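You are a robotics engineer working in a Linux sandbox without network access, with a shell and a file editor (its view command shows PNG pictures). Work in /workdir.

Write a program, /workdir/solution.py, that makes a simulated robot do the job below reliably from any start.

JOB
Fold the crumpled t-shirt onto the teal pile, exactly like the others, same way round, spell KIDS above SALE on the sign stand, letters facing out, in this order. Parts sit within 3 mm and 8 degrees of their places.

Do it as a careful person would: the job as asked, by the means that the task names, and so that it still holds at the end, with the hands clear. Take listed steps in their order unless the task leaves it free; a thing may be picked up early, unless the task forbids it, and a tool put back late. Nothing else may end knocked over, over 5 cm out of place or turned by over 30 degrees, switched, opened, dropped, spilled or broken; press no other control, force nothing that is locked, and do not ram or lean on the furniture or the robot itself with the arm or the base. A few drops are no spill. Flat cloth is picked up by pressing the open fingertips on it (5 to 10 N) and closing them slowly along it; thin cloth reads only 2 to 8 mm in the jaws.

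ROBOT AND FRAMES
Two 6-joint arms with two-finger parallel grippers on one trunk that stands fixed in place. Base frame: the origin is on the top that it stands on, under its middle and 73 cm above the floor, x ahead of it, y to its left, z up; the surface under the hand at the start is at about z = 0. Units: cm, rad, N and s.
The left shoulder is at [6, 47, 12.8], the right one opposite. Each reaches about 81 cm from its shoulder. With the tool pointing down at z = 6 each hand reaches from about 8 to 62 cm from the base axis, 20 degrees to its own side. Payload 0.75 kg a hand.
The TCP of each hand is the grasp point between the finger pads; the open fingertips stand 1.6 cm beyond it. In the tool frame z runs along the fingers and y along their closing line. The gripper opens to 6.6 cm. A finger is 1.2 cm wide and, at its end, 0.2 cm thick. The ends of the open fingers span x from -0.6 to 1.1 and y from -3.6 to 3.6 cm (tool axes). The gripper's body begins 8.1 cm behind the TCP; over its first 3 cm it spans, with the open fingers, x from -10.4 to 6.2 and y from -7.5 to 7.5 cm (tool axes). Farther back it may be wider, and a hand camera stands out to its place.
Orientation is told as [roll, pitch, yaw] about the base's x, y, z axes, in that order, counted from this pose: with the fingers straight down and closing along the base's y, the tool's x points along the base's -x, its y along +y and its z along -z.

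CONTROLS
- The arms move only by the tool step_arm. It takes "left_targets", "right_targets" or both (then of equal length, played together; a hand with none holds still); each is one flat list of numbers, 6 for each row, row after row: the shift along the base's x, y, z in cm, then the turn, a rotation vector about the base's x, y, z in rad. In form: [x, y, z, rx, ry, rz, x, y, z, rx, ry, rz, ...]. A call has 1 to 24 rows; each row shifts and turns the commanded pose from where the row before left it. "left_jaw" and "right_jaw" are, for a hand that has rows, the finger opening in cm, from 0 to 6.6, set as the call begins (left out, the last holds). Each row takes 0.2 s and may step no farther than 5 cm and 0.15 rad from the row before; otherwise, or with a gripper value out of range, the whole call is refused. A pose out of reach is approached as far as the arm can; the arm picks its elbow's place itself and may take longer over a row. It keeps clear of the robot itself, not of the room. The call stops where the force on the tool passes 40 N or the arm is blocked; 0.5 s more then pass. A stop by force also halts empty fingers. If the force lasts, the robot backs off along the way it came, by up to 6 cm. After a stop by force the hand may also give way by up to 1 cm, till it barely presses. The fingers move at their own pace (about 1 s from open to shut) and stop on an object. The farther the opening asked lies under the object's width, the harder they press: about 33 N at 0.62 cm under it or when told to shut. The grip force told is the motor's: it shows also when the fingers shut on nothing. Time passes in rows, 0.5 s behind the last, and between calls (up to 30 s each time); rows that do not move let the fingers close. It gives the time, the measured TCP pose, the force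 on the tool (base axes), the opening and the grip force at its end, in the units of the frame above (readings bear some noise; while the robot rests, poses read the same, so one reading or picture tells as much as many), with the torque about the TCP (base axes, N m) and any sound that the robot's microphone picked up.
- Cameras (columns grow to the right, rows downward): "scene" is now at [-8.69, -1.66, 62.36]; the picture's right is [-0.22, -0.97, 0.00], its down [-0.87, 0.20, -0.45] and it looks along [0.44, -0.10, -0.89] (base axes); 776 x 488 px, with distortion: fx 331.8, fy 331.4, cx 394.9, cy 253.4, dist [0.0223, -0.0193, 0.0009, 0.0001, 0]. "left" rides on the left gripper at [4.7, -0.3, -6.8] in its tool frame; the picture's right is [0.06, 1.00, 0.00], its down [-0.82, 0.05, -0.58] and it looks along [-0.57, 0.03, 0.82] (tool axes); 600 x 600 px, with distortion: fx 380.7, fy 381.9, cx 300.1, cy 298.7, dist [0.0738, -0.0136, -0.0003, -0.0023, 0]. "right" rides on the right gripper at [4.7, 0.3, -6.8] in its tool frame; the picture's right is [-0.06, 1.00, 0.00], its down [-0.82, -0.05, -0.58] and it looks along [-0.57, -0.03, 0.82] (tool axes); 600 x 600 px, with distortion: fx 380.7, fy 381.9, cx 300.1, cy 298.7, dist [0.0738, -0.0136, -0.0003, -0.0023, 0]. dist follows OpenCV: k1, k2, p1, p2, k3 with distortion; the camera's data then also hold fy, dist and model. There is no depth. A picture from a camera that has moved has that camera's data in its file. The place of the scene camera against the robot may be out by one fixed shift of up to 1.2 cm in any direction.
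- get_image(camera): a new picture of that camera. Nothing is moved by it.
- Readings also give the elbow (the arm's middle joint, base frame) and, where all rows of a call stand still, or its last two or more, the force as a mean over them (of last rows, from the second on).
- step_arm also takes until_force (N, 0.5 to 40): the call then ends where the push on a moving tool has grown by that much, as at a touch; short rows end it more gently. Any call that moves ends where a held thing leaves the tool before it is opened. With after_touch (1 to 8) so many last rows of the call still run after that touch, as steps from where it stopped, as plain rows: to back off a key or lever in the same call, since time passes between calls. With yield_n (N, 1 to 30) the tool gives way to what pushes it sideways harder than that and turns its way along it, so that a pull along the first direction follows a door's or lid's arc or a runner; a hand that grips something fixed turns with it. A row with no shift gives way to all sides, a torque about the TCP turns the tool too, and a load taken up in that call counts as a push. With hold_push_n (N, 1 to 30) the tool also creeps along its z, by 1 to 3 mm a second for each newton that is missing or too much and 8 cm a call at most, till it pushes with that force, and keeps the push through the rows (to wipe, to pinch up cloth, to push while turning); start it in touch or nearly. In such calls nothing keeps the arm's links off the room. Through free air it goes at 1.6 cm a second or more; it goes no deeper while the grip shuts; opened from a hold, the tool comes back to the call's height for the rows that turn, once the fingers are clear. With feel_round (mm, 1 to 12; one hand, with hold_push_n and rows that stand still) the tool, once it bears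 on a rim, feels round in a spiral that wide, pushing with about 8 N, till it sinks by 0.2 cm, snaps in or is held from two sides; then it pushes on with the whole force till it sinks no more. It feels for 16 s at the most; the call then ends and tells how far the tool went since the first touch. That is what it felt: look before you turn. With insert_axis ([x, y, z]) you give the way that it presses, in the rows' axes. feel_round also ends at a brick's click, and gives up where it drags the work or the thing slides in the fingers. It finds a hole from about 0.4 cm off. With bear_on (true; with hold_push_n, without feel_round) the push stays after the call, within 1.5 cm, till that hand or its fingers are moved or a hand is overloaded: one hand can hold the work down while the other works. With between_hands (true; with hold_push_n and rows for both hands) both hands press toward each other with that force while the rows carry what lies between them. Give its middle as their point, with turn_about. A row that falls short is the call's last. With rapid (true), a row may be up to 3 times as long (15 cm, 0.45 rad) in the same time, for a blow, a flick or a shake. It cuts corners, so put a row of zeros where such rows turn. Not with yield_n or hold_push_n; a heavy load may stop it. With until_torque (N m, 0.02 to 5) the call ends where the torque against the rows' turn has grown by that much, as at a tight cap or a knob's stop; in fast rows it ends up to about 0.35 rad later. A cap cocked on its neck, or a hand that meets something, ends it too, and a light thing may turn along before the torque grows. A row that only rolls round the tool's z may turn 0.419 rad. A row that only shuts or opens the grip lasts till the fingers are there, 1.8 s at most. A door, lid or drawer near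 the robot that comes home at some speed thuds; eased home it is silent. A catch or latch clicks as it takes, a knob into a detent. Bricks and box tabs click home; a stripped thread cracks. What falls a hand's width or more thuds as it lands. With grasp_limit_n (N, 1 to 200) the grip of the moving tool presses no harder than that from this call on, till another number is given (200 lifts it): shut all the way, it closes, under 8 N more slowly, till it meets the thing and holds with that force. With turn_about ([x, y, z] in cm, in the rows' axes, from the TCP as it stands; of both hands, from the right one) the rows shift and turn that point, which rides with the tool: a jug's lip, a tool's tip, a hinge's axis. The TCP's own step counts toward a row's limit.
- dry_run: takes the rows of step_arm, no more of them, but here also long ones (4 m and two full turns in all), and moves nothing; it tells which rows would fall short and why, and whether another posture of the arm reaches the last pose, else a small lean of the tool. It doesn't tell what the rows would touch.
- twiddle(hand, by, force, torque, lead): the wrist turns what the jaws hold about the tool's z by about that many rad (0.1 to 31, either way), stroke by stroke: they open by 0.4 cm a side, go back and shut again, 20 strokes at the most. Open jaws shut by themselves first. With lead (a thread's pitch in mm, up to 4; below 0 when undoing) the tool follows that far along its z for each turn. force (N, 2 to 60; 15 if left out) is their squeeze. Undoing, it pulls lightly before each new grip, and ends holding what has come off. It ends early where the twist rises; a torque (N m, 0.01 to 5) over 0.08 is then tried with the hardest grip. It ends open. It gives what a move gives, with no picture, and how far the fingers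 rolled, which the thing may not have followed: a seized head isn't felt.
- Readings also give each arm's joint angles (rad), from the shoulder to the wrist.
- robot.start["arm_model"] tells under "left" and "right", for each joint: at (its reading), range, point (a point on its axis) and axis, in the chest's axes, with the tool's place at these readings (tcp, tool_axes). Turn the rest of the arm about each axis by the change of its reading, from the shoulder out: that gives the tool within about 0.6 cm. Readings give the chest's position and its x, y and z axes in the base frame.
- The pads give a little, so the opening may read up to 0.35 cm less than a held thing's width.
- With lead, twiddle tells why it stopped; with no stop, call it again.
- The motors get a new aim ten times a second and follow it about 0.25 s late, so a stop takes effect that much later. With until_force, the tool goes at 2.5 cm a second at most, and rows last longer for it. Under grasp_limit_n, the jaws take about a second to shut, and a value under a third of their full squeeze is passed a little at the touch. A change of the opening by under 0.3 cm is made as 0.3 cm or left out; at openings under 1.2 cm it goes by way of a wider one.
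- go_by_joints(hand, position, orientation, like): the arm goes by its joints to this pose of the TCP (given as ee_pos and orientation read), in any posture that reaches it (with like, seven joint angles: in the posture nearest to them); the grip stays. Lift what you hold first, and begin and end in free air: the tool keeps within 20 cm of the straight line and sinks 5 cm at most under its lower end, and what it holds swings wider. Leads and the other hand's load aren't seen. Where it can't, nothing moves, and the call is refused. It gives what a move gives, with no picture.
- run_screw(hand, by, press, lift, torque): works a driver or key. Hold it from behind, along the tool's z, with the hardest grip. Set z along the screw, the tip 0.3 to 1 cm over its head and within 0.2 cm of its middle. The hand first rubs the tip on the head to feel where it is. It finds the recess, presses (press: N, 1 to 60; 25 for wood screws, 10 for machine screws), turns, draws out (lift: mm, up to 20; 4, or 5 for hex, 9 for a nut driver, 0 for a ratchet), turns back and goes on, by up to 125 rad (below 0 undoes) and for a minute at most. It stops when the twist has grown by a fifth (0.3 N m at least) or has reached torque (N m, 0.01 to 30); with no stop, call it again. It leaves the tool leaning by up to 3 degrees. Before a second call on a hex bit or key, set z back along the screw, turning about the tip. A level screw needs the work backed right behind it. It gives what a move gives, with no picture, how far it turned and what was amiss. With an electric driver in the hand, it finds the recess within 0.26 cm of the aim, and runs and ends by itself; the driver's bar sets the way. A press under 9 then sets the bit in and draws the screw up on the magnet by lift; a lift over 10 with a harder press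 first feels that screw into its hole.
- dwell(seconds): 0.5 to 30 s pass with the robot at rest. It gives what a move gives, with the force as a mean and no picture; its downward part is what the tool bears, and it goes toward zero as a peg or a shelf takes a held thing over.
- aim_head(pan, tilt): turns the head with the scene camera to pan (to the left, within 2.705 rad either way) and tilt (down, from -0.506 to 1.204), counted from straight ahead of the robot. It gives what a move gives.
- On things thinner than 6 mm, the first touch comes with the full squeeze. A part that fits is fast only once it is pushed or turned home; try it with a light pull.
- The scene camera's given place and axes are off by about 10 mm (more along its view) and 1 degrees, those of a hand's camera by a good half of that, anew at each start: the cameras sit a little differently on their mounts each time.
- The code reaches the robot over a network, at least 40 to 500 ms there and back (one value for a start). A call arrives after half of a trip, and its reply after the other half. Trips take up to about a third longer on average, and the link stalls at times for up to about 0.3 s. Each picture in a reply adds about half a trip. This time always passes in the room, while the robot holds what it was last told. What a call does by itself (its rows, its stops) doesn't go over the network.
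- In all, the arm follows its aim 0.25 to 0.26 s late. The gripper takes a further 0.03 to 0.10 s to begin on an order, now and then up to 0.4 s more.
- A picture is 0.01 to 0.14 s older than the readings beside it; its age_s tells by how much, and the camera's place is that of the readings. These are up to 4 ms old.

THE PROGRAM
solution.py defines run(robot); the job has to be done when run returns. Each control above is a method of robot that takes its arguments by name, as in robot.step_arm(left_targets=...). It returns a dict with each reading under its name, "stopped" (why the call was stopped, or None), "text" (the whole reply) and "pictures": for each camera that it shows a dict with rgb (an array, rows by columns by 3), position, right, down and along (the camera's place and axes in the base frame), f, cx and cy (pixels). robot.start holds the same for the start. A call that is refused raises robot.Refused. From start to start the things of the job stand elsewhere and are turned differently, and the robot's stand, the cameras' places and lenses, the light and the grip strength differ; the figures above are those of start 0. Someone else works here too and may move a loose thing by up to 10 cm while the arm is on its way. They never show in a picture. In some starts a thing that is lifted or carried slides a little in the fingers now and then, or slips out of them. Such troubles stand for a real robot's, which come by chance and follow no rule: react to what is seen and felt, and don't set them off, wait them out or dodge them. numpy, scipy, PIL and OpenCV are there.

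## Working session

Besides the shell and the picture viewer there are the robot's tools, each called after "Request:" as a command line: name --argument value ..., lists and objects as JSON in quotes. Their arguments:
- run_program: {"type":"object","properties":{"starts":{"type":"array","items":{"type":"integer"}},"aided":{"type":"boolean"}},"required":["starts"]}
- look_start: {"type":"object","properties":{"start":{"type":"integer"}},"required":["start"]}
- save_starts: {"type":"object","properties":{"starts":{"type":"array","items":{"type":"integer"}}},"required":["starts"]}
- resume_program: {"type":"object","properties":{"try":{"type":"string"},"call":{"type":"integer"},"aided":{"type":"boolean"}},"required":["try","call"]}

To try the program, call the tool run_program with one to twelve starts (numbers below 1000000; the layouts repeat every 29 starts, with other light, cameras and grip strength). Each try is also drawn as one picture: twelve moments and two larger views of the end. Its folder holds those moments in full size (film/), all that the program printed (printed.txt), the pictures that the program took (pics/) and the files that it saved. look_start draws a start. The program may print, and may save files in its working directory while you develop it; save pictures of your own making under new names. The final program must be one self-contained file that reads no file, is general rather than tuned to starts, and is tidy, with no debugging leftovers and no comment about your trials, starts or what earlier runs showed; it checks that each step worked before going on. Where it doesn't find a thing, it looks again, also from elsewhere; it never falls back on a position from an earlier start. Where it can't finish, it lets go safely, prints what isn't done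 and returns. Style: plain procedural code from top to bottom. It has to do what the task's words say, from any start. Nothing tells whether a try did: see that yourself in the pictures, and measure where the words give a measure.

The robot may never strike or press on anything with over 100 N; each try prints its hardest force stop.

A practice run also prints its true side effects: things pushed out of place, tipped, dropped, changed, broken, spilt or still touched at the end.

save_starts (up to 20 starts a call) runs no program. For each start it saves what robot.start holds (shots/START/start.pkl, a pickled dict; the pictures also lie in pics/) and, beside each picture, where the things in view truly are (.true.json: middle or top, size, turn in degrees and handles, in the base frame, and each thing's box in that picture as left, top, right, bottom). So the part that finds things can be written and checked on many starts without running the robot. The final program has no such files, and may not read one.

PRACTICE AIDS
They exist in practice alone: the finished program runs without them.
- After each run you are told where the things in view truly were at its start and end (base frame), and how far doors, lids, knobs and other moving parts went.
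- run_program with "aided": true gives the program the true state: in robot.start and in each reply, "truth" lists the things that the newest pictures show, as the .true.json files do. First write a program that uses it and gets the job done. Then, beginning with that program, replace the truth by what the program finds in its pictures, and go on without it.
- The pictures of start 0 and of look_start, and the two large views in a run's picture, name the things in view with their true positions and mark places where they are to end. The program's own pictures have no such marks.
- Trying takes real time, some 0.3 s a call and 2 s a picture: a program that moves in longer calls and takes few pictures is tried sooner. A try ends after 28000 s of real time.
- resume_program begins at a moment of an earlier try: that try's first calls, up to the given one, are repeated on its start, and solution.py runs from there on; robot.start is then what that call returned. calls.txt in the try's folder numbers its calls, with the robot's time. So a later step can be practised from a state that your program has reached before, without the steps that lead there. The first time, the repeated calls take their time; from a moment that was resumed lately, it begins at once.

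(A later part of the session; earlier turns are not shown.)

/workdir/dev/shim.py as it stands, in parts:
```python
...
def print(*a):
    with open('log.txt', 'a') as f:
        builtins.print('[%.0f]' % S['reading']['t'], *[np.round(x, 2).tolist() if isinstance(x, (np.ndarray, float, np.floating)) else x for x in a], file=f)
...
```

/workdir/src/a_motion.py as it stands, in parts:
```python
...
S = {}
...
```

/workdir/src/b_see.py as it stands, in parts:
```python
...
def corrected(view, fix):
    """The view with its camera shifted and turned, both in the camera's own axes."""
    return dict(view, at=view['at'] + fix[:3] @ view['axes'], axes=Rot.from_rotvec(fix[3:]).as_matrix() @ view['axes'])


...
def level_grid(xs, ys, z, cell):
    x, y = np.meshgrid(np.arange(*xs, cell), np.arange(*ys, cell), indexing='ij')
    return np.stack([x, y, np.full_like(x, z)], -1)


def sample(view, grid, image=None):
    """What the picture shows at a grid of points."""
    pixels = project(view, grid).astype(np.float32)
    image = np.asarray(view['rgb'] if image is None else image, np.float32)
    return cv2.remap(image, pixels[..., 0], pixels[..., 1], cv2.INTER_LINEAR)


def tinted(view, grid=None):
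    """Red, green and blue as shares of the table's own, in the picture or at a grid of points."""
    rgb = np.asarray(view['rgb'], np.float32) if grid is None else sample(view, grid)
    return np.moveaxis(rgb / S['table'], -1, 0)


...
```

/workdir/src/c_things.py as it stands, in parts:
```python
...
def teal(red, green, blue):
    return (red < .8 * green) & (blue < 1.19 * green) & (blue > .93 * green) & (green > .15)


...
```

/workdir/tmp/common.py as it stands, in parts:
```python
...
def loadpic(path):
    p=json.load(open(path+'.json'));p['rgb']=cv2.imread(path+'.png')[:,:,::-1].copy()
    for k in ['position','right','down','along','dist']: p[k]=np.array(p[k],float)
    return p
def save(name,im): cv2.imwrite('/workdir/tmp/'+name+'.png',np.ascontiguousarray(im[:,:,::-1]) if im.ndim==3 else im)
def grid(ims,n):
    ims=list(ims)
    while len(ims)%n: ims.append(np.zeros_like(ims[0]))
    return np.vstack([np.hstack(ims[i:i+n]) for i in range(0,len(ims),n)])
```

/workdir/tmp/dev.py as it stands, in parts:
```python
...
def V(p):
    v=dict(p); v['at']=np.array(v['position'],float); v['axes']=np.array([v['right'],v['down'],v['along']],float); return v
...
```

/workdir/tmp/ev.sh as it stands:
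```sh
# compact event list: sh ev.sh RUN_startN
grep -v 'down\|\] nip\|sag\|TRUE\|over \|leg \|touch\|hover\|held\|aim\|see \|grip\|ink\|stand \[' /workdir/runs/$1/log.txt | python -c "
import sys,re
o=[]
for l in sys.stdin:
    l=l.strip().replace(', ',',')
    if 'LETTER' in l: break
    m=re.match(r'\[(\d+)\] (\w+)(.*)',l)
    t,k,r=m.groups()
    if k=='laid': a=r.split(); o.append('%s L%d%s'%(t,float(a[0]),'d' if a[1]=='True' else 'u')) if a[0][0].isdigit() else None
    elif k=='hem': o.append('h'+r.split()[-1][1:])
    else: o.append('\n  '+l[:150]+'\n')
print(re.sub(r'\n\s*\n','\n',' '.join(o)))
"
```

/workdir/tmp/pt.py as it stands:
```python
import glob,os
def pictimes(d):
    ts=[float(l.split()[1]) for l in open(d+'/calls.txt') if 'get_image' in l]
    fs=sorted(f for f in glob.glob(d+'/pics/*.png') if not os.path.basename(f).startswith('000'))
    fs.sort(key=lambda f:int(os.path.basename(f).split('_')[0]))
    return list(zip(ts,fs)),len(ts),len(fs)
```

```bash
cd /workdir/tmp; for s in 100 101 102 103 104 105 106 107 108 109 110 111; do echo "== $s"; sh ev.sh 067_start$s | cut -c1-260; done
```

```text
== 100
127 L42d h.87 156 L43u h.98 215 L42u h.84 244 L40d h.98 h.99 
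  [271] pose [13.83,-2.81,0.0,0.01] length 43.24 body 15.65 sleeves 20.49 18.52 tips [-43.14,4.81] [-43.35,-5.64]
  [301] excess left -0.65
  [320] excess right -1.08
  [333] strip [15.19,-2.74,0.0,0.0] 41.39 [7.2,7.5,8.0,8.0,8.5,8.7,8.7,9.0,8.7,7.0,7.5,7.8,8.0,8.0,8.0,8.3,8.5,8.5]
  [351] drift -0.75
  [368] bundle [49.89,-3.44,0.0,-0.02] [21.85,20.96] 0.95 2.61 [1.75,1.66] -0.03
  [368] sun 12.77 1.78
  [368] the fold is not neat
 443 L29d h.69 469 L20u h.67 499 L20u h.69 525 L24u h.71 
  [525] the hem does not come to lie open
 594 L33u h.79 
  [604] LATE

== 101
115 L42d h.85 139 L42u h.99 196 L36u h.88 220 L36d h.99 h.99 
  [250] pose [14.07,2.37,0.0,-0.01] length 42.78 body 15.73 sleeves 19.96 21.8 tips [-42.47,5.26] [-43.09,-5.15]
  [274] excess left -0.56
  [295] excess right 0.77
  [296] excess right 0.52
  [305] strip [14.8,2.73,0.0,-0.02] 41.56 [7.6,7.7,7.7,7.6,7.7,8.0,8.3,8.4,8.4,8.4,8.8,9.2,9.4,9.7,9.8,10.0,9.9,9.4]
  [322] drift 0.0
  [339] bundle [51.64,1.64,0.0,0.0] [22.14,19.53] 1.0 0.74 [2.14,-0.08] -0.05
  [339] sun 12.53 0.09
  [356] pile [24.21,2.25,0.0,-0.07] goal [26.56,1.59,0.0,0.0]
  [373] shown [2.12,1.06] -0.04
  [374] shown [1.37,-0.11] -0.03
  [383] shown [0.49,-0.15] 0.05
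  [400] pile [32.3,22.69,0.0,-0.28] home [33.22,51.34,0.0,-0.04]
  [418] pile [32.88,52.06,0.0,-0.09] home [33.22,51.34,0.0,-0.04]
  [418] shown [-0.4,0.95] 0.03

== 102
109 L35u h.81 136 L35d h.66 160 L21d h.93 198 L34u h.76 
  [198] the hem does not come to lie open
 263 L33d h.84 286 L29u h.72 308 L28u h.88 331 L36d h.78 
  [331] the hem does not come to lie open
 396 L32d h.78 419 L40u h.86 445 L32u h.99 502 L35u h.78 525 L27u h.86 548 L40d h.88 570 L33d h.01 h.01 
  [599] pose [14.81,0.16,0.0,-0.04] length 42.14 body 15.19 sleeves 18.73 21.31 tips [-41.6,5.92] [-42.66,-4.11]
  [602] LATE

== 103
112 L34u h.99 171 L33u h.95 232 L38u h.0 292 L34u h.0 369 L31u h.85 394 L38d h.76 418 L41u h.85 443 L39d h.01 h.01 
  [473] pose [13.97,-4.4,0.0,0.02] length 43.23 body 15.37 sleeves 20.56 19.46 tips [-42.94,4.43] [-43.52,-5.55]
  [499] excess left -1.21
  [518] excess right 0.23
  [525] strip [15.52,-4.39,0.0,0.03] 41.18 [6.7,7.2,7.3,7.4,7.6,8.2,8.4,8.5,8.5,8.5,8.9,8.7,8.8,8.7,8.8,8.9,8.9,8.8]
  [542] drift 0.0
  [560] bundle [52.15,-3.34,0.0,0.02] [22.59,18.84] 0.99 0.41 [2.76,1.4] -0.05
  [560] sun 12.13 1.56
  [572] STOP stopped in row 12 (left hand): F at 40 N  [] [27.41,11.12,1.6,1.5,-0.01,-0.03]
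  [578] pile [26.72,0.58,0.0,-0.1] goal [26.86,-3.77,0.0,0.02]
  [596] pile [27.14,-3.26,0.0,-0.0] goal [26.86,-3.77,0.0,0.02]
  [601] LATE

== 104
106 L42d h.86 134 L44u h.0 186 L45u h.84 212 L43d h.99 h.0 
  [240] pose [14.43,4.15,0.0,-0.01] length 42.77 body 15.38 sleeves 19.32 21.46 tips [-42.68,4.64] [-42.86,-5.81]
  [261] excess left -0.61
  [305] excess right 0.06
  [312] strip [15.66,3.49,0.0,-0.0] 41.04 [8.3,8.3,8.3,8.3,8.5,8.8,8.8,8.8,8.8,7.2,7.7,8.5,8.7,9.0,9.0,8.7,8.5,7.9]
  [328] drift 0.0
  [344] bundle [51.07,3.3,0.0,-0.02] [21.57,18.69] 0.99 0.29 [2.01,-0.34] -0.02
  [344] sun 12.37 -0.28
  [355] STOP stopped in row 12 (left hand): F at 40 N  [] [27.14,17.47,1.73,1.51,-0.01,-0.03]
  [361] pile [22.9,6.55,0.0,-0.14] goal [26.29,3.83,0.0,-0.02]
  [377] shown [2.12,1.58] 0.09
  [378] shown [1.62,0.77] 0.05
  [386] shown [0.09,-0.07] -0.03
  [391] STOP  ['row 17 (row 17: joint 6 at its end (1 is at the shoulder); short by 2.'] [18.97,-8.35,18.89,-1.78,0.03,0.02]
  [392] STOP  ['row 1 (row 1: joint 6 at its end (1 is at the shoulder); short by 1.2 '] [19.07,-7.81,18.27,-1.78,0.03,0.04]
  [393] STOP  ['row 1 (row 1: joint 6 at its end (1 is at the shoulder); short by 2.0 '] [19.03,-7.77,17.14,-1.79,0.02,0.03]
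  [393] STOP  ['row 1 (row 1: joint 6 at its end (1 is at the shoulder); short by 2.5 '] [19.08,-7.73,15.9,-1.79,0.02,0.03]
  [394] STOP  ['row 1 (row 1: joint 6 at its end (1 is at the shoulder); short by 3.2 '] [19.25,-7.72,14.81,-1.8,0.01,0.03]
  [395] STOP  ['row 1 (row 1: joint 6 at its end (1 is at the shoulder); short by 3.6 '] [19.28,-7.6,13.63,-1.8,0.0,0.04]
  [396] STOP  ['row 1 (row 1: joint 6 at its end (1 is at the shoulder); short by 2.3 '] [19.33,-7.49,12.52,-1.8,0.0,0.04]
  [397] STOP  ['row 2 (row 2: joint 6 at its end (1 is at the shoulder); short by 1.4 '] [19.4,-6.93,11.31,-1.81,-0.0,0.05]
  [397] STOP  ['row 1 (row 1: joint 6 at its end (1 is at the shoulder); short by 3.0 '] [19.55,-6.6,10.27,-1.81,-0.01,0.05]
  [398] STOP  ['row 1 (row 1: joint 6 at its end (1 is at the shoulder); short by 1.9 '] [19.73,-6.39,9.21,-1.82,-0.02,0.04]
  [399] STOP  ['row 1 (row 1: joint 6 at its end (1 is at the shoulder); short by 2.1 '] [19.87,-6.05,8.34,-1.83,-0.02,0.04]
  [400] STOP  ['row 1 (row 1: joint 6 at its end (1 is at the shoulder); short by 2.2 '] [20.01,-5.49,7.39,-1.83,-0.02,0.04]
  [400] STOP  ['row 1 (row 1: joint 6 at its end (1 is at the shoulder); short by 1.8 '] [20.17,-5.02,6.75,-1.84,-0.02,0.06]
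  [401] STOP  ['row 1 (row 1: joint 6 at its end (1 is at the shoulder); short by 2.6 '] [20.43,-4.39,6.2,-1.84,-0.02,0.06]
  [402] STOP  ['row 1 (row 1: joint 6 at its end (1 is at the shoulder); short by 4.6 '] [20.57,-4.24,6.08,-1.84,-0.02,0.05]
  [403] STOP  ['row 1 (row 1: joint 6 at its end (1 is at the shoulder); short by 4.0 '] [20.82,-3.77,6.01,-1.84,-0.02,0.06]
  [403] STOP  ['row 1 (row 1: joint 6 at its end (1 is at the shoulder); short by 3.8 '] [21.09,-3.4,5.87,-1.84,-0.02,0.06]
  [404] STOP  ['row 1 (row 1: joint 6 at its end (1 is at the shoulder); short by 3.7 '] [21.31,-3.08,5.74,-1.84,-0.02,0.05]
  [405] STOP  ['row 1 (row 1: joint 6 at its end (1 is at the shoulder); short by 3.6 '] [21.47,-2.71,5.7,-1.84,-0.02,0.05]
  [410] pile [23.73,6.11,0.0,-0.17] home [33.4,51.87,0.0,-0.09]
  [415] STOP  ['row 16 (row 16: joint 6 at its end (1 is at the shoulder); short by 1.'] [20.18,-8.02,18.43,-1.82,0.01,0.04]
  [416] STOP  ['row 3 (row 3: joint 6 at its end (1 is at the shoulder); short by 2.2 '] [20.38,-7.39,14.57,-1.82,0.02,0.06]
  [417] STOP  ['row 2 (row 2: joint 6 at its end (1 is at the shoulder); short by 3.6 '] [20.19,-7.23,10.93,-1.83,0.0,0.05]
  [418] STOP  ['row 1 (row 1: joint 6 at its end (1 is at the shoulder); short by 1.0 '] [20.18,-7.27,8.04,-1.83,0.0,0.06]
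  [419] STOP  ['row 1 (row 1: joint 6 at its end (1 is at the shoulder); short by 3.8 '] [20.22,-7.15,6.78,-1.84,-0.0,0.06]
  [420] STOP  ['row 2 (row 2: joint 6 at its end (1 is at the shoulder); short by 0.8 '] [20.59,-6.22,5.01,-1.84,-0.01,0.05]
  [420] STOP  ['row 1 (row 1: joint 6 at its end (1 is at the shoulder); short by 2.8 '] [20.85,-5.48,4.56,-1.84,-0.01,0.05]
  [421] STOP  ['row 1 (row 1: joint 6 at its end (1 is at the shoulder); short by 1.5 '] [21.2,-3.96,4.08,-1.84,-0.01,0.05]
  [422] STOP  ['row 1 (row 1: joint 6 at its end (1 is at the shoulder); short by 3.6 '] [21.41,-3.33,3.98,-1.84,-0.02,0.05]
  [423] STOP  ['row 1 (row 1: joint 6 at its end (1 is at the shoulder); short by 3.1 '] [21.67,-2.65,3.86,-1.84,-0.01,0.06]
  [424] STOP  ['row 1 (row 1: joint 6 at its end (1 is at the shoulder); short by 2.9 '] [21.94,-1.98,3.82,-1.84,-0.01,0.06]
  [424] STOP  ['row 1 (row 1: joint 6 at its end (1 is at the shoulder); short by 2.9 '] [22.14,-1.51,3.75,-1.84,-0.01,0.06]
  [425] STOP  ['row 1 (row 1: joint 6 at its end (1 is at the shoulder); short by 4.1 '] [22.4,-0.86,3.66,-1.84,-0.01,0.06]
  [431] pile [25.73,9.44,0.0,-0.3] home [33.4,51.87,0.0,-0.09]
  [440] STOP stopped in row 4 (right hand): F at 40 N  [] [24.73,4.72,1.4,-1.81,0.02,0.03]
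  [446] pile [27.89,15.8,0.0,-0.37] home [33.4,51.87,0.0,-0.09]
  [461] pile [29.04,21.72,0.0,-0.21] home [33.4,51.87,0.0,-0.09]
  [477] pile [34.57,52.29,0.0,-0.2] home [33.4,51.87,0.0,-0.09]
  [477] the pile cannot be pushed back
  [492] pile [27.68,3.44,0.0,-0.16] goal [26.29,3.83,0.0,-0.02]
  [538] pile [26.72,22.98,0.0,-0.04] home [33.4,51.87,0.0,-0.09]
  [553] pile [33.9,52.21,0.0,-0.18] home [33.4,51.87,0.0,-0.09]
  [601] LATE

== 105
137 L38u h.85 170 L32u h.0 235 L30u h.86 265 L30d h.69 298 L32u h.79 330 L36u h.0 395 L37u h.85 425 L38d h.0 h.0 
  [459] pose [13.56,-6.28,0.0,0.05] length 43.8 body 15.55 sleeves 21.43 19.18 tips [-43.77,4.46] [-43.82,-5.77]
  [490] excess left 0.1
  [512] excess right 1.02
  [514] excess right 0.35
  [525] strip [14.35,-5.46,0.0,0.03] 42.48 [7.3,8.0,8.1,8.3,8.6,8.8,9.0,9.0,9.0,9.2,9.3,9.4,9.5,9.4,9.5,9.5,9.5,9.5]
  [545] drift 0.0
  [564] bundle [51.5,-4.49,0.0,-0.0] [22.95,19.81] 1.0 0.74 [1.16,0.67] 0.05
  [564] sun 13.9 0.49
  [585] pile [24.45,-4.0,0.0,-0.03] goal [26.03,-4.43,0.0,-0.0]
  [601] LATE

== 106
124 L42d h.84 150 L45u h.98 205 L36u h.0 265 L35u h.85 290 L37u h.66 313 L43d h.83 337 L43u h.99 395 L45u h.84 420 L43d h.98 h.99 
  [445] pose [13.67,-0.64,0.0,0.06] length 43.73 body 15.46 sleeves 21.02 17.96 tips [-43.41,5.36] [-44.05,-5.09]
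  [470] excess left -0.95
  [488] excess right -0.38
  [497] strip [14.69,-0.67,0.0,0.05] 42.22 [7.4,7.5,7.6,7.6,7.7,7.9,8.0,8.1,7.7,7.1,7.8,8.1,7.9,8.0,7.9,8.6,8.7,8.4]
  [514] drift -1.09
  [530] bundle [50.1,1.51,0.0,0.02] [22.57,18.13] 0.99 0.36 [2.12,0.15] -0.01
  [530] sun 12.76 0.18
  [547] pile [23.57,1.02,0.0,-0.07] goal [24.82,0.98,0.0,0.02]
  [564] shown [2.26,1.28] 0.08
  [565] shown [1.05,0.38] 0.01
  [574] shown [0.3,-0.28] -0.03
  [584] STOP  ['row 1 (row 1: joint 6 at its end (1 is at the shoulder); short by 3.9 '] [20.91,-8.43,2.66,-1.84,0.02,0.03]
  [585] STOP  ['row 1 (row 1: joint 6 at its end (1 is at the shoulder); short by 4.2 '] [20.91,-8.42,2.65,-1.84,0.02,0.03]
  [586] STOP  ['row 1 (row 1: joint 6 at its end (1 is at the shoulder); short by 4.2 '] [20.91,-8.41,2.65,-1.84,0.02,0.03]
  [587] STOP  ['row 1 (row 1: joint 6 at its end (1 is at the shoulder); short by 4.2 '] [20.91,-8.41,2.64,-1.84,0.02,0.03]
  [588] STOP  ['row 1 (row 1: joint 6 at its end (1 is at the shoulder); short by 4.2 '] [20.92,-8.4,2.64,-1.84,0.02,0.03]
  [588] STOP  ['row 1 (row 1: joint 6 at its end (1 is at the shoulder); short by 4.2 '] [20.92,-8.4,2.64,-1.84,0.02,0.03]
  [600] LATE

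== 107
104 L37u h.84 126 L43d h.0 h.0 
  [150] pose [14.06,-1.51,0.0,0.0] length 43.13 body 15.59 sleeves 20.2 18.06 tips [-43.02,4.62] [-43.23,-5.56]
  [172] excess left -0.85
  [191] excess right -1.23
  [198] strip [15.1,-1.56,0.0,0.01] 41.59 [7.5,7.5,7.7,7.9,8.2,8.4,8.4,8.6,8.3,6.7,7.0,7.3,7.3,7.6,7.9,7.9,8.2,8.2]
  [214] drift -0.67
  [230] bundle [50.82,-1.04,0.0,-0.02] [22.59,18.03] 0.98 0.45 [1.83,-0.49] 0.05
  [230] sun 13.06 -0.66
  [245] pile [22.73,0.09,0.0,-0.15] goal [25.53,-0.48,0.0,-0.02]
  [261] shown [2.17,0.63] 0.0
  [262] shown [1.64,0.06] -0.0
  [270] shown [0.01,0.11] 0.01
  [275] STOP  ['row 17 (row 17: joint 6 at its end (1 is at the shoulder); short by 1.'] [18.42,-13.79,18.81,-1.83,0.03,0.02]
  [276] STOP  ['row 2 (row 2: joint 6 at its end (1 is at the shoulder); short by 1.1 '] [18.57,-13.18,16.08,-1.83,0.03,0.04]
  [277] STOP  ['row 1 (row 1: joint 6 at its end (1 is at the shoulder); short by 1.1 '] [18.67,-13.22,13.99,-1.85,0.02,0.04]
  [278] STOP  ['row 1 (row 1: joint 6 at its end (1 is at the shoulder); short by 1.1 '] [18.72,-13.28,11.88,-1.86,0.01,0.04]
  [279] STOP  ['row 1 (row 1: joint 6 at its end (1 is at the shoulder); short by 1.2 '] [18.78,-13.19,9.68,-1.87,0.0,0.05]
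  [279] STOP  ['row 1 (row 1: joint 6 at its end (1 is at the shoulder); short by 2.2 '] [18.68,-13.14,8.53,-1.87,-0.0,0.05]
  [280] STOP  ['row 1 (row 1: joint 6 at its end (1 is at the shoulder); short by 1.7 '] [18.74,-13.11,7.54,-1.87,-0.0,0.05]
  [281] STOP  ['row 2 (row 2: joint 6 at its end (1 is at the shoulder); short by 1.3 '] [18.86,-12.83,6.2,-1.88,-0.01,0.04]
  [282] STOP  ['row 1 (row 1: joint 6 at its end (1 is at the shoulder); short by 3.0 '] [19.08,-12.17,5.54,-1.88,-0.01,0.05]
  [283] STOP  ['row 1 (row 1: joint 6 at its end (1 is at the shoulder); short by 3.3 '] [19.4,-11.38,4.91,-1.88,-0.01,0.05]
  [283] STOP  ['row 1 (row 1: joint 6 at its end (1 is at the shoulder); short by 0.9 '] [20.12,-9.52,4.22,-1.88,-0.01,0.05]
  [284] STOP  ['row 1 (row 1: joint 6 at its end (1 is at the shoulder); short by 2.0 '] [20.85,-7.48,3.89,-1.87,-0.0,0.06]
  [285] STOP stopped in row 4 (right hand): F at 40 N  [] [23.2,-1.27,3.77,-1.86,0.02,0.06]
  [291] pile [27.06,6.95,0.0,-0.2] home [29.84,47.11,0.0,0.01]
  [307] pile [28.81,24.56,0.0,-0.07] home [29.84,47.11,0.0,0.01]
  [322] pile [29.75,47.81,0.0,-0.06] home [29.84,47.11,0.0,0.01]
  [322] shown [-0.12,1.48] -0.06

== 108
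151 L39u h.66 174 L43d h.84 198 L37u h.96 253 L37u h.88 277 L34d h.72 
  [292] STOP  ['row 2 (row 2: joint 2 at its end (1 is at the shoulder); short by 0.0 '] [56.43,-9.74,2.53,-0.83,0.62,-0.67]
  [310] STOP  ['row 5 (row 5: joint 2 at its end (1 is at the shoulder); short by 0.0 '] [55.1,-9.79,3.64,-1.27,0.52,-0.67]
 320 L35u h.01 397 L29u h.01 452 L36u h.01 512 L39u h.84 536 L38d h.0 h.0 
  [560] pose [14.33,1.56,0.0,0.02] length 42.75 body 15.51 sleeves 21.11 18.42 tips [-42.58,4.32] [-42.92,-5.63]
  [584] excess left -0.13
  [602] LATE

== 109
127 L38d h.86 155 L40u h.99 230 L35u h.91 262 L36d h.67 293 L43u h.84 319 L42d h.99 h.99 
  [350] pose [13.33,-0.68,0.0,0.07] length 43.78 body 15.11 sleeves 20.29 17.97 tips [-43.46,5.92] [-44.08,-4.53]
  [378] excess left -1.55
  [403] excess right -0.51
  [413] strip [14.96,-0.07,0.0,0.05] 41.61 [6.2,6.4,6.6,6.7,6.9,7.3,7.7,7.7,7.7,8.0,8.5,8.7,8.9,9.1,8.9,9.0,9.1,8.5]
  [413] the sides are not folded straight
 505 L34u h.84 536 L34d h.8 564 L31u h.77 591 L25u h.96 
  [603] LATE

== 110
149 L43d h.85 177 L37u h.98 240 L36u h.91 272 L39d h.0 h.0 
  [300] pose [14.45,2.4,0.0,-0.01] length 42.51 body 15.32 sleeves 19.98 19.03 tips [-42.32,4.95] [-42.71,-5.02]
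  [331] excess left 0.21
  [370] excess right 1.31
  [371] excess right 0.56
  [382] strip [15.31,2.88,0.0,-0.03] 41.16 [7.8,8.4,8.5,8.6,9.0,9.1,9.5,9.5,9.1,8.5,8.9,9.1,9.2,9.3,9.5,9.6,9.5,9.2]
  [400] drift 0.0
  [419] bundle [51.5,1.75,0.0,0.0] [22.42,19.27] 0.99 0.76 [2.02,0.31] 0.03
  [419] sun 12.79 0.19
  [433] STOP stopped in row 12 (left hand): F at 40 N  [] [27.19,15.79,1.71,1.52,-0.0,-0.02]
  [439] pile [26.1,5.17,0.0,-0.11] goal [26.29,1.71,0.0,0.0]
  [471] Stopped: cannot find the pile. Not done: fold the shirt onto the pile,spell the sign,put the sign back and check it.

== 111
119 L34u h.86 142 L35d h.8 166 L37u h.78 191 L27d h.9 
  [191] the hem does not come to lie open
 263 L36u h.86 288 L41d h.99 h.99 
  [314] pose [14.07,-5.43,0.0,0.04] length 42.67 body 15.5 sleeves 20.93 18.91 tips [-42.64,4.34] [-42.69,-5.53]
  [339] excess left -1.0
  [358] excess right -0.68
  [366] strip [15.07,-5.54,0.0,0.05] 41.18 [6.5,7.4,7.5,7.5,7.5,7.6,7.5,7.4,7.6,7.5,7.7,7.8,7.8,7.8,7.8,8.2,8.3,7.9]
  [380] STOP stopped in row 5 (left hand): F at 40 N  [] [21.08,0.61,1.45,-3.08,0.0,-0.14] [21.59,-12.26,1.88,3.17,-0.02,0.15]
  [383] drift -0.11
  [400] bundle [51.13,-3.29,0.0,0.05] [21.88,18.1] 0.99 0.45 [2.47,0.7] 0.01
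  [400] sun 12.07 0.65
  [418] pile [27.36,-4.38,0.0,0.11] goal [26.22,-4.55,0.0,0.05]
  [434] shown [1.68,0.1] -0.04
  [436] shown [1.54,-0.18] -0.01
  [445] shown [0.45,-0.46] 0.05
  [462] pile [34.95,22.67,0.0,-0.17] home [32.69,41.25,0.0,0.13]
  [480] pile [30.5,41.45,0.0,0.26] home [32.69,41.25,0.0,0.13]
  [480] shown [-0.1,0.84] 0.01
```

```bash
cd /workdir/tmp; cat h2.py | head -30; python h2.py 067 6 103:100:450 108:190:540
```

```text
# h2.py RUN ncols start:t0:t1 ...  -> top views at each 'laid' line with the next nips marked
import re,glob,os,sys
from dev import *
from pt import pictimes
from common import loadpic
run=sys.argv[1]; ims=[]; res=float(os.environ.get('RES',.33))
for a in sys.argv[3:]:
    s,t0,t1=a.split(':'); d=f'/workdir/runs/{run}_start{s}'
    P,a,b=pictimes(d); P=[p for p in P if 'scene' in p[1]]; fix=pickle.load(open(d+'/S.pkl','rb'))['fix']['scene']
    L=open(d+'/log.txt').read().split('\n')
    for k,l in enumerate(L):
        if re.search(r'\] laid \d',l):
            t=int(l[1:l.index(']')])
            if not int(t0)<=t<=int(t1): continue
            i=min(range(len(P)),key=lambda i:abs(P[i][0]-t)); f=P[i][1]
            v=corrected(V(loadpic(f[:-4])),fix); im=flip(sample(v,level_grid((10,62),(-33,33),.3,res))); H,W=im.shape[:2]
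            q=l.split(); cv2.putText(im,f'{s} t{t} {float(q[2]):.0f}{"d" if q[3]=="True" else "u"} {L[k+1].split()[-1][:4]}',(2,12),0,.42,(255,255,0))
            for x in L[k+1:]:
                if re.search(r'laid|pose|sag',x): break
                m=re.search(r'\] nip (\w+) \[([-\d.]+), ([-\d.]+)',x)
                if m: cv2.circle(im,(int(W-1-(float(m[3])+33)/res),int(H-1-(float(m[2])-10)/res)),3,(255,0,0) if m[1]=='right' else (255,255,255),-1)
            ims.append(im)
save('m',grid(ims,int(sys.argv[2])))
```

View /workdir/tmp/m.png

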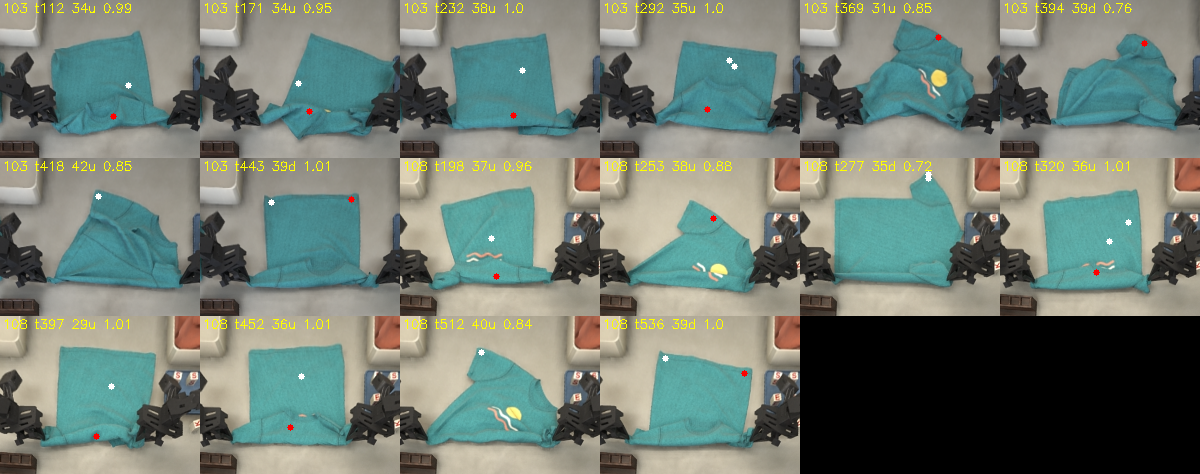

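```bash
cd /workdir/runs && for s in 107 101 110 111 100 104; do d=067_start$s; echo $s $(stat -c %y $d/log.txt | cut -c12-19) $(stat -c %y $d/film.png | cut -c12-19) $(ls $d/pics/*.png | sed -n '1p;40p;80p;120p;160p;200p;240p;$p' | xargs stat -c %y | cut -c12-19); done; for s in 7 18 16 9; do d=062_start$s; echo $s $(tail -1 $d/calls.txt) $(stat -c %y $d/log.txt | cut -c12-19) $(stat -c %y $d/film.png | cut -c12-19) $(ls $d/pics/*.png | sed -n '1p;100p;200p;300p;400p;500p;$p' | xargs stat -c %y | cut -c12-19); done; ls 067_start107; awk -F'[][]' '$2>=419' 067_start110/log.txt | cut -c1-200
```

```text
107 21:45:10 00:00:00 00:00:00 00:00:00 00:00:00
101 22:01:23 00:00:00 00:00:00 00:00:00 00:00:00
110 21:58:29 00:00:00 00:00:00 00:00:00 00:00:00
111 22:06:57 00:00:00 00:00:00 00:00:00 00:00:00
100 22:24:53 00:00:00 00:00:00 00:00:00 00:00:00 00:00:00
104 22:12:31 00:00:00 00:00:00 00:00:00 00:00:00 00:00:00
7 516 716.8 s step_arm 19:32:40 00:00:00 00:00:00 00:00:00 00:00:00
18 613 910.8 s step_arm 19:52:03 00:00:00 00:00:00 00:00:00 00:00:00
16 188 307.9 s step_arm 19:05:54 00:00:00 00:00:00 00:00:00
9 371 722.5 s get_image 19:55:33 00:00:00 00:00:00 00:00:00
S.pkl
calls.txt
film
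film.png
log.txt
pics
printed.txt
solution.py
stops.txt
[419] TRUE teal t {'centre': [49.9, 1.5, 1.7], 'corners': [[61.9, 9.2, 1.1], [40.4, 11.0, 2.0], [40.7, -8.4, 1.0], [61.8, -7.0, 2.6]], 'top_z': 4.4, 'own_corners': [[54.1, 1.3, 1.3], [55.4, -0.5, 2.2]
[419] bundle [51.5, 1.75, 0.0, 0.0] [22.42, 19.27] 0.99 0.76 [2.02, 0.31] 0.03
[419] sun 12.79 0.19
[429] leg left [31.59, 60.6, 2.47, 1.59, -0.01, -0.05] w 6.59 F [3.7, 2.4, -1.2] aim [31.69, 60.59, 3.1]
[433] STOP stopped in row 12 (left hand): F at 40 N  [] [27.19, 15.79, 1.71, 1.52, -0.0, -0.02]
[433] leg left [27.19, 15.79, 1.71, 1.52, -0.0, -0.02] w 6.59 F [2.5, -3.9, -1.2] aim [27.19, 15.79, 1.71]
[439] pile [26.1, 5.17, 0.0, -0.11] goal [26.29, 1.71, 0.0, 0.0]
[449] leg left [26.36, 14.93, 2.72, 1.52, 0.0, -0.06] w 6.59 F [-1.5, 3.1, 0.6] aim [26.62, 14.65, 3.1]
[453] leg left [25.9, 11.87, 2.07, 1.59, 0.01, -0.06] w 6.59 F [-3.1, 4.7, 2.1] aim [26.27, 11.71, 3.1]
[471] Stopped: cannot find the pile. Not done: fold the shirt onto the pile, spell the sign, put the sign back and check it.
```

View /workdir/runs/067_start110/film.png

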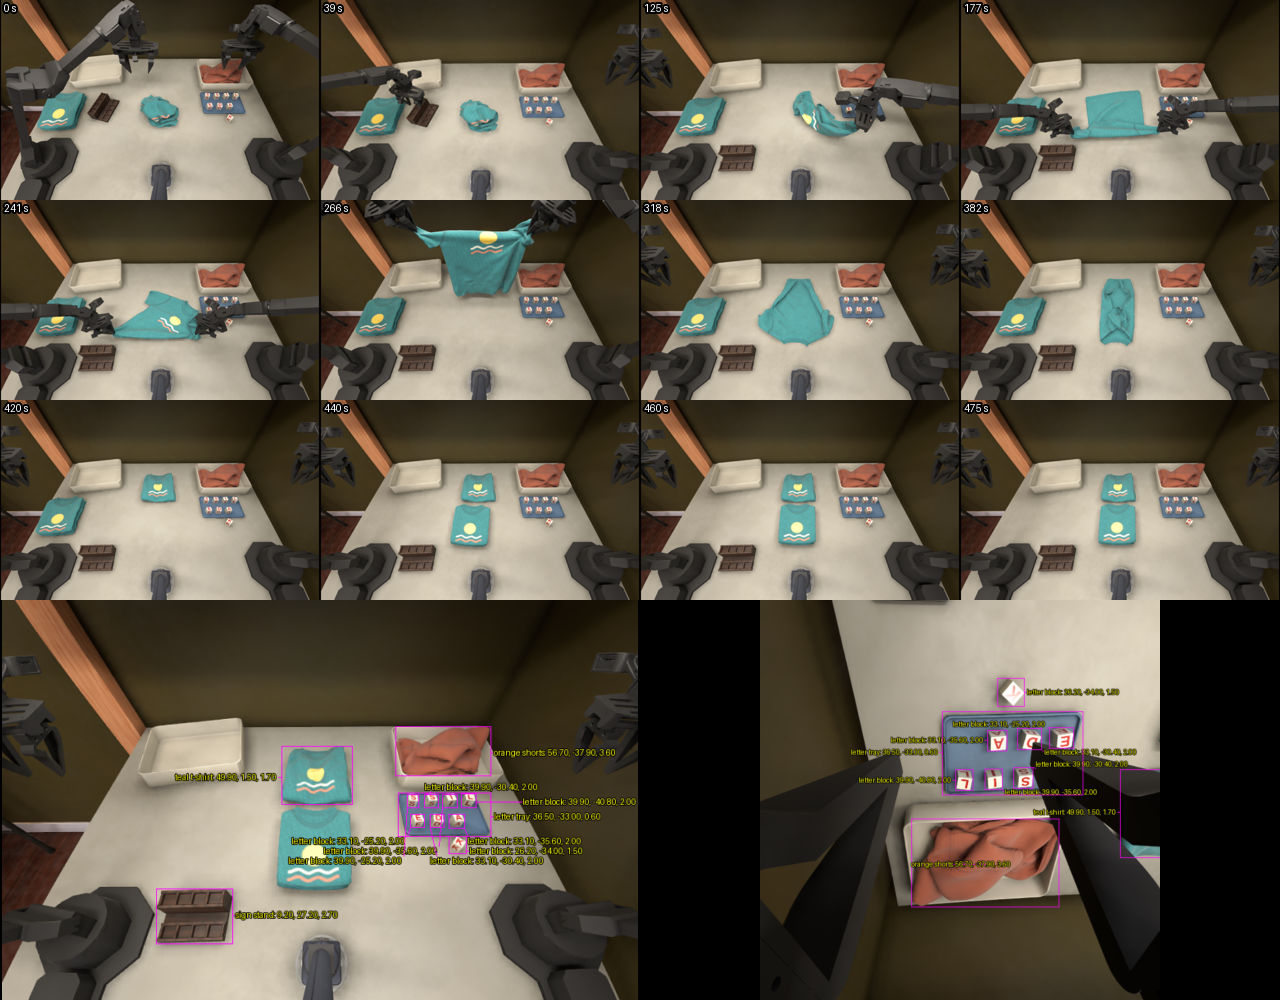

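```bash
cd /workdir/tmp && for s in 101 103 104 105 106 107 110 111; do echo "== $s"; grep "leg \|\] pile\|TRUE fold" ../runs/067_start$s/log.txt | head -13 | sed 's/ w 6.* aim/ aim/; s/, 0.0, 0.0\]/]/; s/, /,/g; s/lane.*//; s/.centre.: //; s/.tilt.: 0//' | cut -c1-100 | grep -v "^\[4[0-9][0-9]\] leg.*XX"; done | head -90; cat > n4.py <<'EOF'
from dev import *
from pt import pictimes
from common import loadpic
d='/workdir/runs/067_start110'; S.update(pickle.load(open(d+'/S.pkl','rb')))
P,a,b=pictimes(d); P=[p for p in P if 'scene' in p[1] and 455<p[0]<463]
v=corrected(V(loadpic(P[0][1][:-4])),S['fix']['scene'])
g=level_grid((13,35),(-9,13),4.2,.1); r,gr,b=tinted(v,g); cloth=teal(r,gr,b)
print(S['table'],np.median(gr[cloth]))
for x in range(20,200,10): print(x,np.round([r[x,110],gr[x,110],b[x,110]],2), sample(v,g)[x,110].round())
EOF
python n4.py
```

```text
== 101
[21] pile [33.22,51.34,0.0,-0.04] 
[348] leg left [33.26,60.89,2.45,1.54,-0.01,-0.05] aim [33.41,60.84,3.1]
[351] leg left [26.52,12.07,2.11,1.56,0.0,-0.03] aim [26.54,11.59,3.1]
[356] pile [24.21,2.25,0.0,-0.07] goal [26.56,1.59]
[392] leg right [21.66,-7.38,2.59,-1.81,0.03,0.02] aim [21.81,-6.95,3.1]
[394] leg right [27.17,12.35,2.32,-1.78,0.11,0.23] aim [27.06,12.68,3.1]
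[400] pile [32.3,22.69,0.0,-0.28] home [33.22,51.34,0.0,-0.04]
[400] TRUE folded {[31.8,23.0,3.1],'yaw': -108.0,}
[400] TRUE folded {[31.2,21.1,1.0],'yaw': -103.0,}
[410] leg left [30.84,13.37,2.18,-1.72,-0.05,0.07] aim [30.98,13.28,3.1]
[413] leg left [32.8,40.58,2.09,-1.61,-0.05,0.04] aim [32.84,40.65,3.1]
[418] pile [32.88,52.06,0.0,-0.09] home [33.22,51.34,0.0,-0.04]
[418] TRUE folded {[31.9,52.5,3.1],'yaw': -96.0,}
== 103
[20] pile [32.22,40.58,0.0,-0.02] 
[569] leg left [32.21,50.22,2.45,1.55,-0.01,-0.04] aim [32.33,50.08,3.1]
[572] leg left [27.41,11.12,1.6,1.5,-0.01,-0.03] aim [27.41,11.12,1.6]
[578] pile [26.72,0.58,0.0,-0.1] goal [26.86,-3.77,0.0,0.02]
[587] leg left [26.9,10.58,2.52,1.54,0.0,-0.05] aim [27.18,10.06,3.1]
[590] leg left [26.73,6.72,1.95,1.62,0.01,-0.05] aim [26.69,6.23,3.1]
[596] pile [27.14,-3.26,0.0,-0.0] goal [26.86,-3.77,0.0,0.02]
== 104
[18] pile [33.4,51.87,0.0,-0.09] 
[352] leg left [33.62,61.62,2.48,1.51,-0.01,-0.05] aim [33.84,61.36,3.1]
[355] leg left [27.14,17.47,1.73,1.51,-0.01,-0.03] aim [27.14,17.47,1.73]
[361] pile [22.9,6.55,0.0,-0.14] goal [26.29,3.83,0.0,-0.02]
[400] leg right [20.17,-5.02,6.75,-1.84,-0.02,0.06] aim [20.17,-5.02,6.75]
[405] leg right [21.47,-2.71,5.7,-1.84,-0.02,0.05] aim [21.47,-2.71,5.7]
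[410] pile [23.73,6.11,0.0,-0.17] home [33.4,51.87,0.0,-0.09]
[420] leg right [20.85,-5.48,4.56,-1.84,-0.01,0.05] aim [20.85,-5.48,4.56]
[425] leg right [22.4,-0.86,3.66,-1.84,-0.01,0.06] aim [22.4,-0.86,3.66]
[431] pile [25.73,9.44,0.0,-0.3] home [33.4,51.87,0.0,-0.09]
[439] leg right [23.62,-0.23,2.61,-1.79,0.02,0.04] aim [23.88,0.12,3.1]
[440] leg right [24.73,4.72,1.4,-1.81,0.02,0.03] aim [24.73,4.72,1.4]
[446] pile [27.89,15.8,0.0,-0.37] home [33.4,51.87,0.0,-0.09]
== 105
[26] pile [32.42,40.81,0.0,0.15] 
[576] leg left [31.59,50.35,2.56,1.64,-0.0,-0.04] aim [31.71,50.28,3.1]
[579] leg left [26.03,6.16,2.43,1.55,0.0,-0.03] aim [26.05,5.57,3.1]
[585] pile [24.45,-4.0,0.0,-0.03] goal [26.03,-4.43,0.0,-0.0]
== 106
[21] pile [32.54,51.27,0.0,-0.08] 
[539] leg left [32.79,60.88,2.62,1.52,-0.01,-0.05] aim [32.94,60.76,3.1]
[542] leg left [24.52,11.6,2.43,1.58,0.0,-0.03] aim [24.61,10.97,3.1]
[547] pile [23.57,1.02,0.0,-0.07] goal [24.82,0.98,0.0,0.02]
[583] leg right [20.9,-8.46,2.67,-1.84,0.03,0.02] aim [20.88,-8.09,3.1]
[588] leg right [20.92,-8.4,2.64,-1.84,0.02,0.03] aim [20.92,-8.4,2.64]
== 107
[19] pile [29.84,47.11,0.0,0.01] 
[237] leg left [29.61,56.73,2.72,1.57,-0.01,-0.05] aim [29.81,56.61,3.1]
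[240] leg left [25.74,10.09,2.06,1.53,0.01,-0.03] aim [25.75,9.52,3.1]
[245] pile [22.73,0.09,0.0,-0.15] goal [25.53,-0.48,0.0,-0.02]
[283] leg right [19.4,-11.38,4.91,-1.88,-0.01,0.05] aim [19.4,-11.38,4.91]
[285] leg right [23.2,-1.27,3.77,-1.86,0.02,0.06] aim [23.2,-1.27,3.77]
[291] pile [27.06,6.95,0.0,-0.2] home [29.84,47.11,0.0,0.01]
[299] leg right [25.93,-2.98,2.49,-1.69,-0.0,0.05] aim [26.02,-2.49,3.1]
[301] leg right [27.81,12.91,1.86,-1.67,0.1,0.3] aim [27.86,13.4,3.1]
[307] pile [28.81,24.56,0.0,-0.07] home [29.84,47.11,0.0,0.01]
[307] TRUE folded {[28.7,25.2,3.1],'yaw': -99.0,}
[307] TRUE folded {[27.9,22.8,1.0],'yaw': -95.0,}
[315] leg left [28.02,14.89,2.16,-1.62,-0.05,0.06] aim [28.46,15.07,3.1]
== 110
[24] pile [31.97,51.09,0.0,0.06] 
[429] leg left [31.59,60.6,2.47,1.59,-0.01,-0.05] aim [31.69,60.59,3.1]
[433] leg left [27.19,15.79,1.71,1.52,-0.0,-0.02] aim [27.19,15.79,1.71]
[439] pile [26.1,5.17,0.0,-0.11] goal [26.29,1.71]
[449] leg left [26.36,14.93,2.72,1.52,0.0,-0.06] aim [26.62,14.65,3.1]
[453] leg left [25.9,11.87,2.07,1.59,0.01,-0.06] aim [26.27,11.71,3.1]
== 111
[20] pile [32.69,41.25,0.0,0.13] 
[409] leg left [31.9,50.87,2.56,1.63,0.0,-0.04] aim [32.07,50.73,3.1]
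[412] leg left [25.82,5.93,1.79,1.62,0.01,-0.02] aim [25.71,5.44,3.1]
[418] pile [27.36,-4.38,0.0,0.11] goal [26.22,-4.55,0.0,0.05]
[454] leg right [26.16,-14.22,2.69,-1.63,0.02,0.02] aim [26.64,-13.86,3.1]
[456] leg right [29.97,11.46,1.66,-1.73,0.11,0.23] aim [30.2,12.0,3.1]
[462] pile [34.95,22.67,0.0,-0.17] home [32.69,41.25,0.0,0.13]
[462] TRUE folded {[34.4,21.9,3.1],'yaw': -100.0,}
[462] TRUE folded {[34.5,20.8,1.0],'yaw': -99.0,}
[472] leg left [34.08,13.32,2.63,-1.67,-0.05,0.08] aim [34.15,13.2,3.1]
[475] leg left [33.92,30.63,2.28,-1.45,-0.06,0.06] aim [33.98,30.63,3.1]
[480] pile [30.5,41.45,0.0,0.26] home [32.69,41.25,0.0,0.13]
[480] TRUE folded {[30.0,40.4,3.1],'yaw': -76.0,}
[211.07 200.08 180.47] 0.91142577
20 [0.46 0.88 0.96] [ 98. 177. 174.]
30 [0.96 0.95 0.94] [202. 191. 170.]
40 [0.69 0.89 0.93] [145. 179. 168.]
50 [1.17 1.27 1.4 ] [248. 255. 253.]
60 [0.58 0.9  0.91] [122. 180. 165.]
70 [1.21 1.27 1.11] [255. 255. 200.]
80 [1.2  1.27 1.1 ] [253. 254. 199.]
90 [1.2  1.26 1.11] [254. 253. 201.]
100 [1.2  1.27 1.1 ] [253. 255. 198.]
110 [1.2  1.27 1.09] [253. 254. 196.]
120 [0.94 1.12 1.03] [199. 225. 186.]
130 [0.51 0.93 1.  ] [107. 186. 181.]
140 [0.5  0.94 1.03] [105. 188. 186.]
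150 [0.49 0.94 1.03] [104. 188. 186.]
160 [0.52 0.93 1.02] [109. 186. 184.]
170 [0.48 0.83 0.9 ] [101. 166. 162.]
180 [0.48 0.85 0.94] [102. 171. 169.]
190 [0.48 0.89 0.96] [101. 177. 173.]
```

```bash
cd /workdir/tmp && cat raw.py | head -20; python - <<'EOF'
from dev import *
from pt import pictimes
for s,t0,t1 in ((101,388,396),(111,450,457)):
    P,a,b=pictimes(f'/workdir/runs/067_start{s}'); L=[(t,f) for t,f in P if t0<=t<=t1]; print([(t,f.split('/')[-1]) for t,f in L])
ims=[]
for s,t0,t1 in ((101,388,396),(111,450,457)):
    P,a,b=pictimes(f'/workdir/runs/067_start{s}')
    ims+=[cv2.resize(cv2.imread(f)[...,::-1],(400,400)) for t,f in P if t0<=t<=t1 and 'right' in f][-4:]
save('m',grid(ims,4))
EOF
```

```text
# usage: raw.py scale ncols x0,x1,y0,y1 RUN:start:i,j,k
import sys,glob
from dev import *
k=float(sys.argv[1]); n=int(sys.argv[2]); x0,x1,y0,y1=[int(v) for v in sys.argv[3].split(',')]; rows=[]
for a in sys.argv[4:]:
    run,s,idx=a.split(':',2)
    for i in idx.split(','):
        f=glob.glob(f'/workdir/runs/{run}_start{s}/pics/{int(i):03d}_*.png')[0]
        im=cv2.resize(cv2.imread(f)[y0:y1,x0:x1,::-1],None,fx=k,fy=k,interpolation=cv2.INTER_AREA if k<1 else cv2.INTER_CUBIC)
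        cv2.putText(im,f'{s}:{i}',(2,12),0,.45,(255,255,0)); rows.append(im)
save('m',grid(rows,min(n,len(rows))))
[]
[]Traceback (most recent call last):
  File "<stdin>", line 9, in <module>
  File "/workdir/tmp/common.py", line 26, in grid
    return np.vstack([np.hstack(ims[i:i+n]) for i in range(0,len(ims),n)])
           ~~~~~~~~~^^^^^^^^^^^^^^^^^^^^^^^^^^^^^^^^^^^^^^^^^^^^^^^^^^^^^^
    return _nx.concatenate(arrs, 0, dtype=dtype, casting=casting)
           ~~~~~~~~~~~~~~~^^^^^^^^^^^^^^^^^^^^^^^^^^^^^^^^^^^^^^^
ValueError: need at least one array to concatenate
```

View /workdir/tmp/m.png

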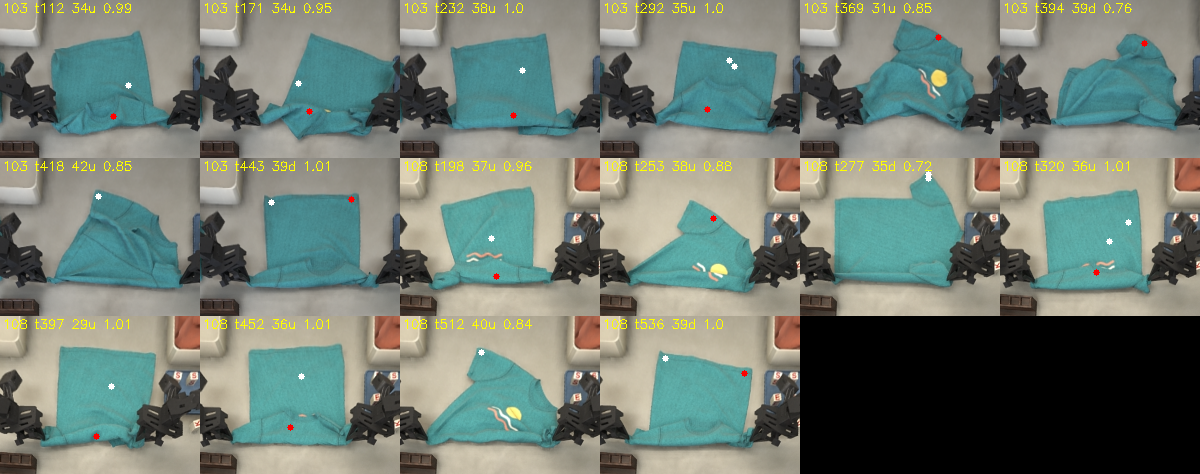

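```bash
cd /workdir/tmp && ls ../runs/067_start101/pics/*.png | tail -34 | xargs -n1 basename | tr '\n' ' '; echo; tail -28 ../runs/067_start101/calls.txt | tr '\n' ';'; cat pt.py
```

```text
137_scene.png 138_scene.png 141_scene.png 145_scene.png 154_scene.png 155_scene.png 158_scene.png 162_scene.png 171_scene.png 174_scene.png 175_scene.png 183_scene.png 190_scene.png 196_scene.png 203_scene.png 205_scene.png 212_scene.png 213_scene.png 223_scene.png 232_scene.png 233_scene.png 234_scene.png 243_scene.png 244_scene.png 253_scene.png 255_scene.png 261_scene.png 262_scene.png 271_scene.png 272_scene.png 282_scene.png 283_scene.png 284_scene.png 285_scene.png 
237 378.1 s step_arm;238 380.1 s step_arm;239 382.8 s step_arm;240 383.0 s get_image;241 383.2 s get_image;242 384.3 s step_arm;243 388.3 s step_arm;244 390.2 s step_arm;245 391.1 s step_arm;246 392.4 s step_arm;247 394.2 s step_arm;248 396.3 s step_arm;249 400.0 s step_arm;250 400.2 s get_image;251 400.5 s get_image;252 401.4 s step_arm;253 404.7 s step_arm;254 406.6 s step_arm;255 407.5 s step_arm;256 408.4 s step_arm;257 409.7 s step_arm;258 412.8 s step_arm;259 414.9 s step_arm;260 417.9 s step_arm;261 418.1 s get_image;262 418.4 s get_image;263 418.6 s get_image;264 418.9 s get_image;import glob,os
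def pictimes(d):
    ts=[float(l.split()[1]) for l in open(d+'/calls.txt') if 'get_image' in l]
    fs=sorted(f for f in glob.glob(d+'/pics/*.png') if not os.path.basename(f).startswith('000'))
    fs.sort(key=lambda f:int(os.path.basename(f).split('_')[0]))
    return list(zip(ts,fs)),len(ts),len(fs)
```

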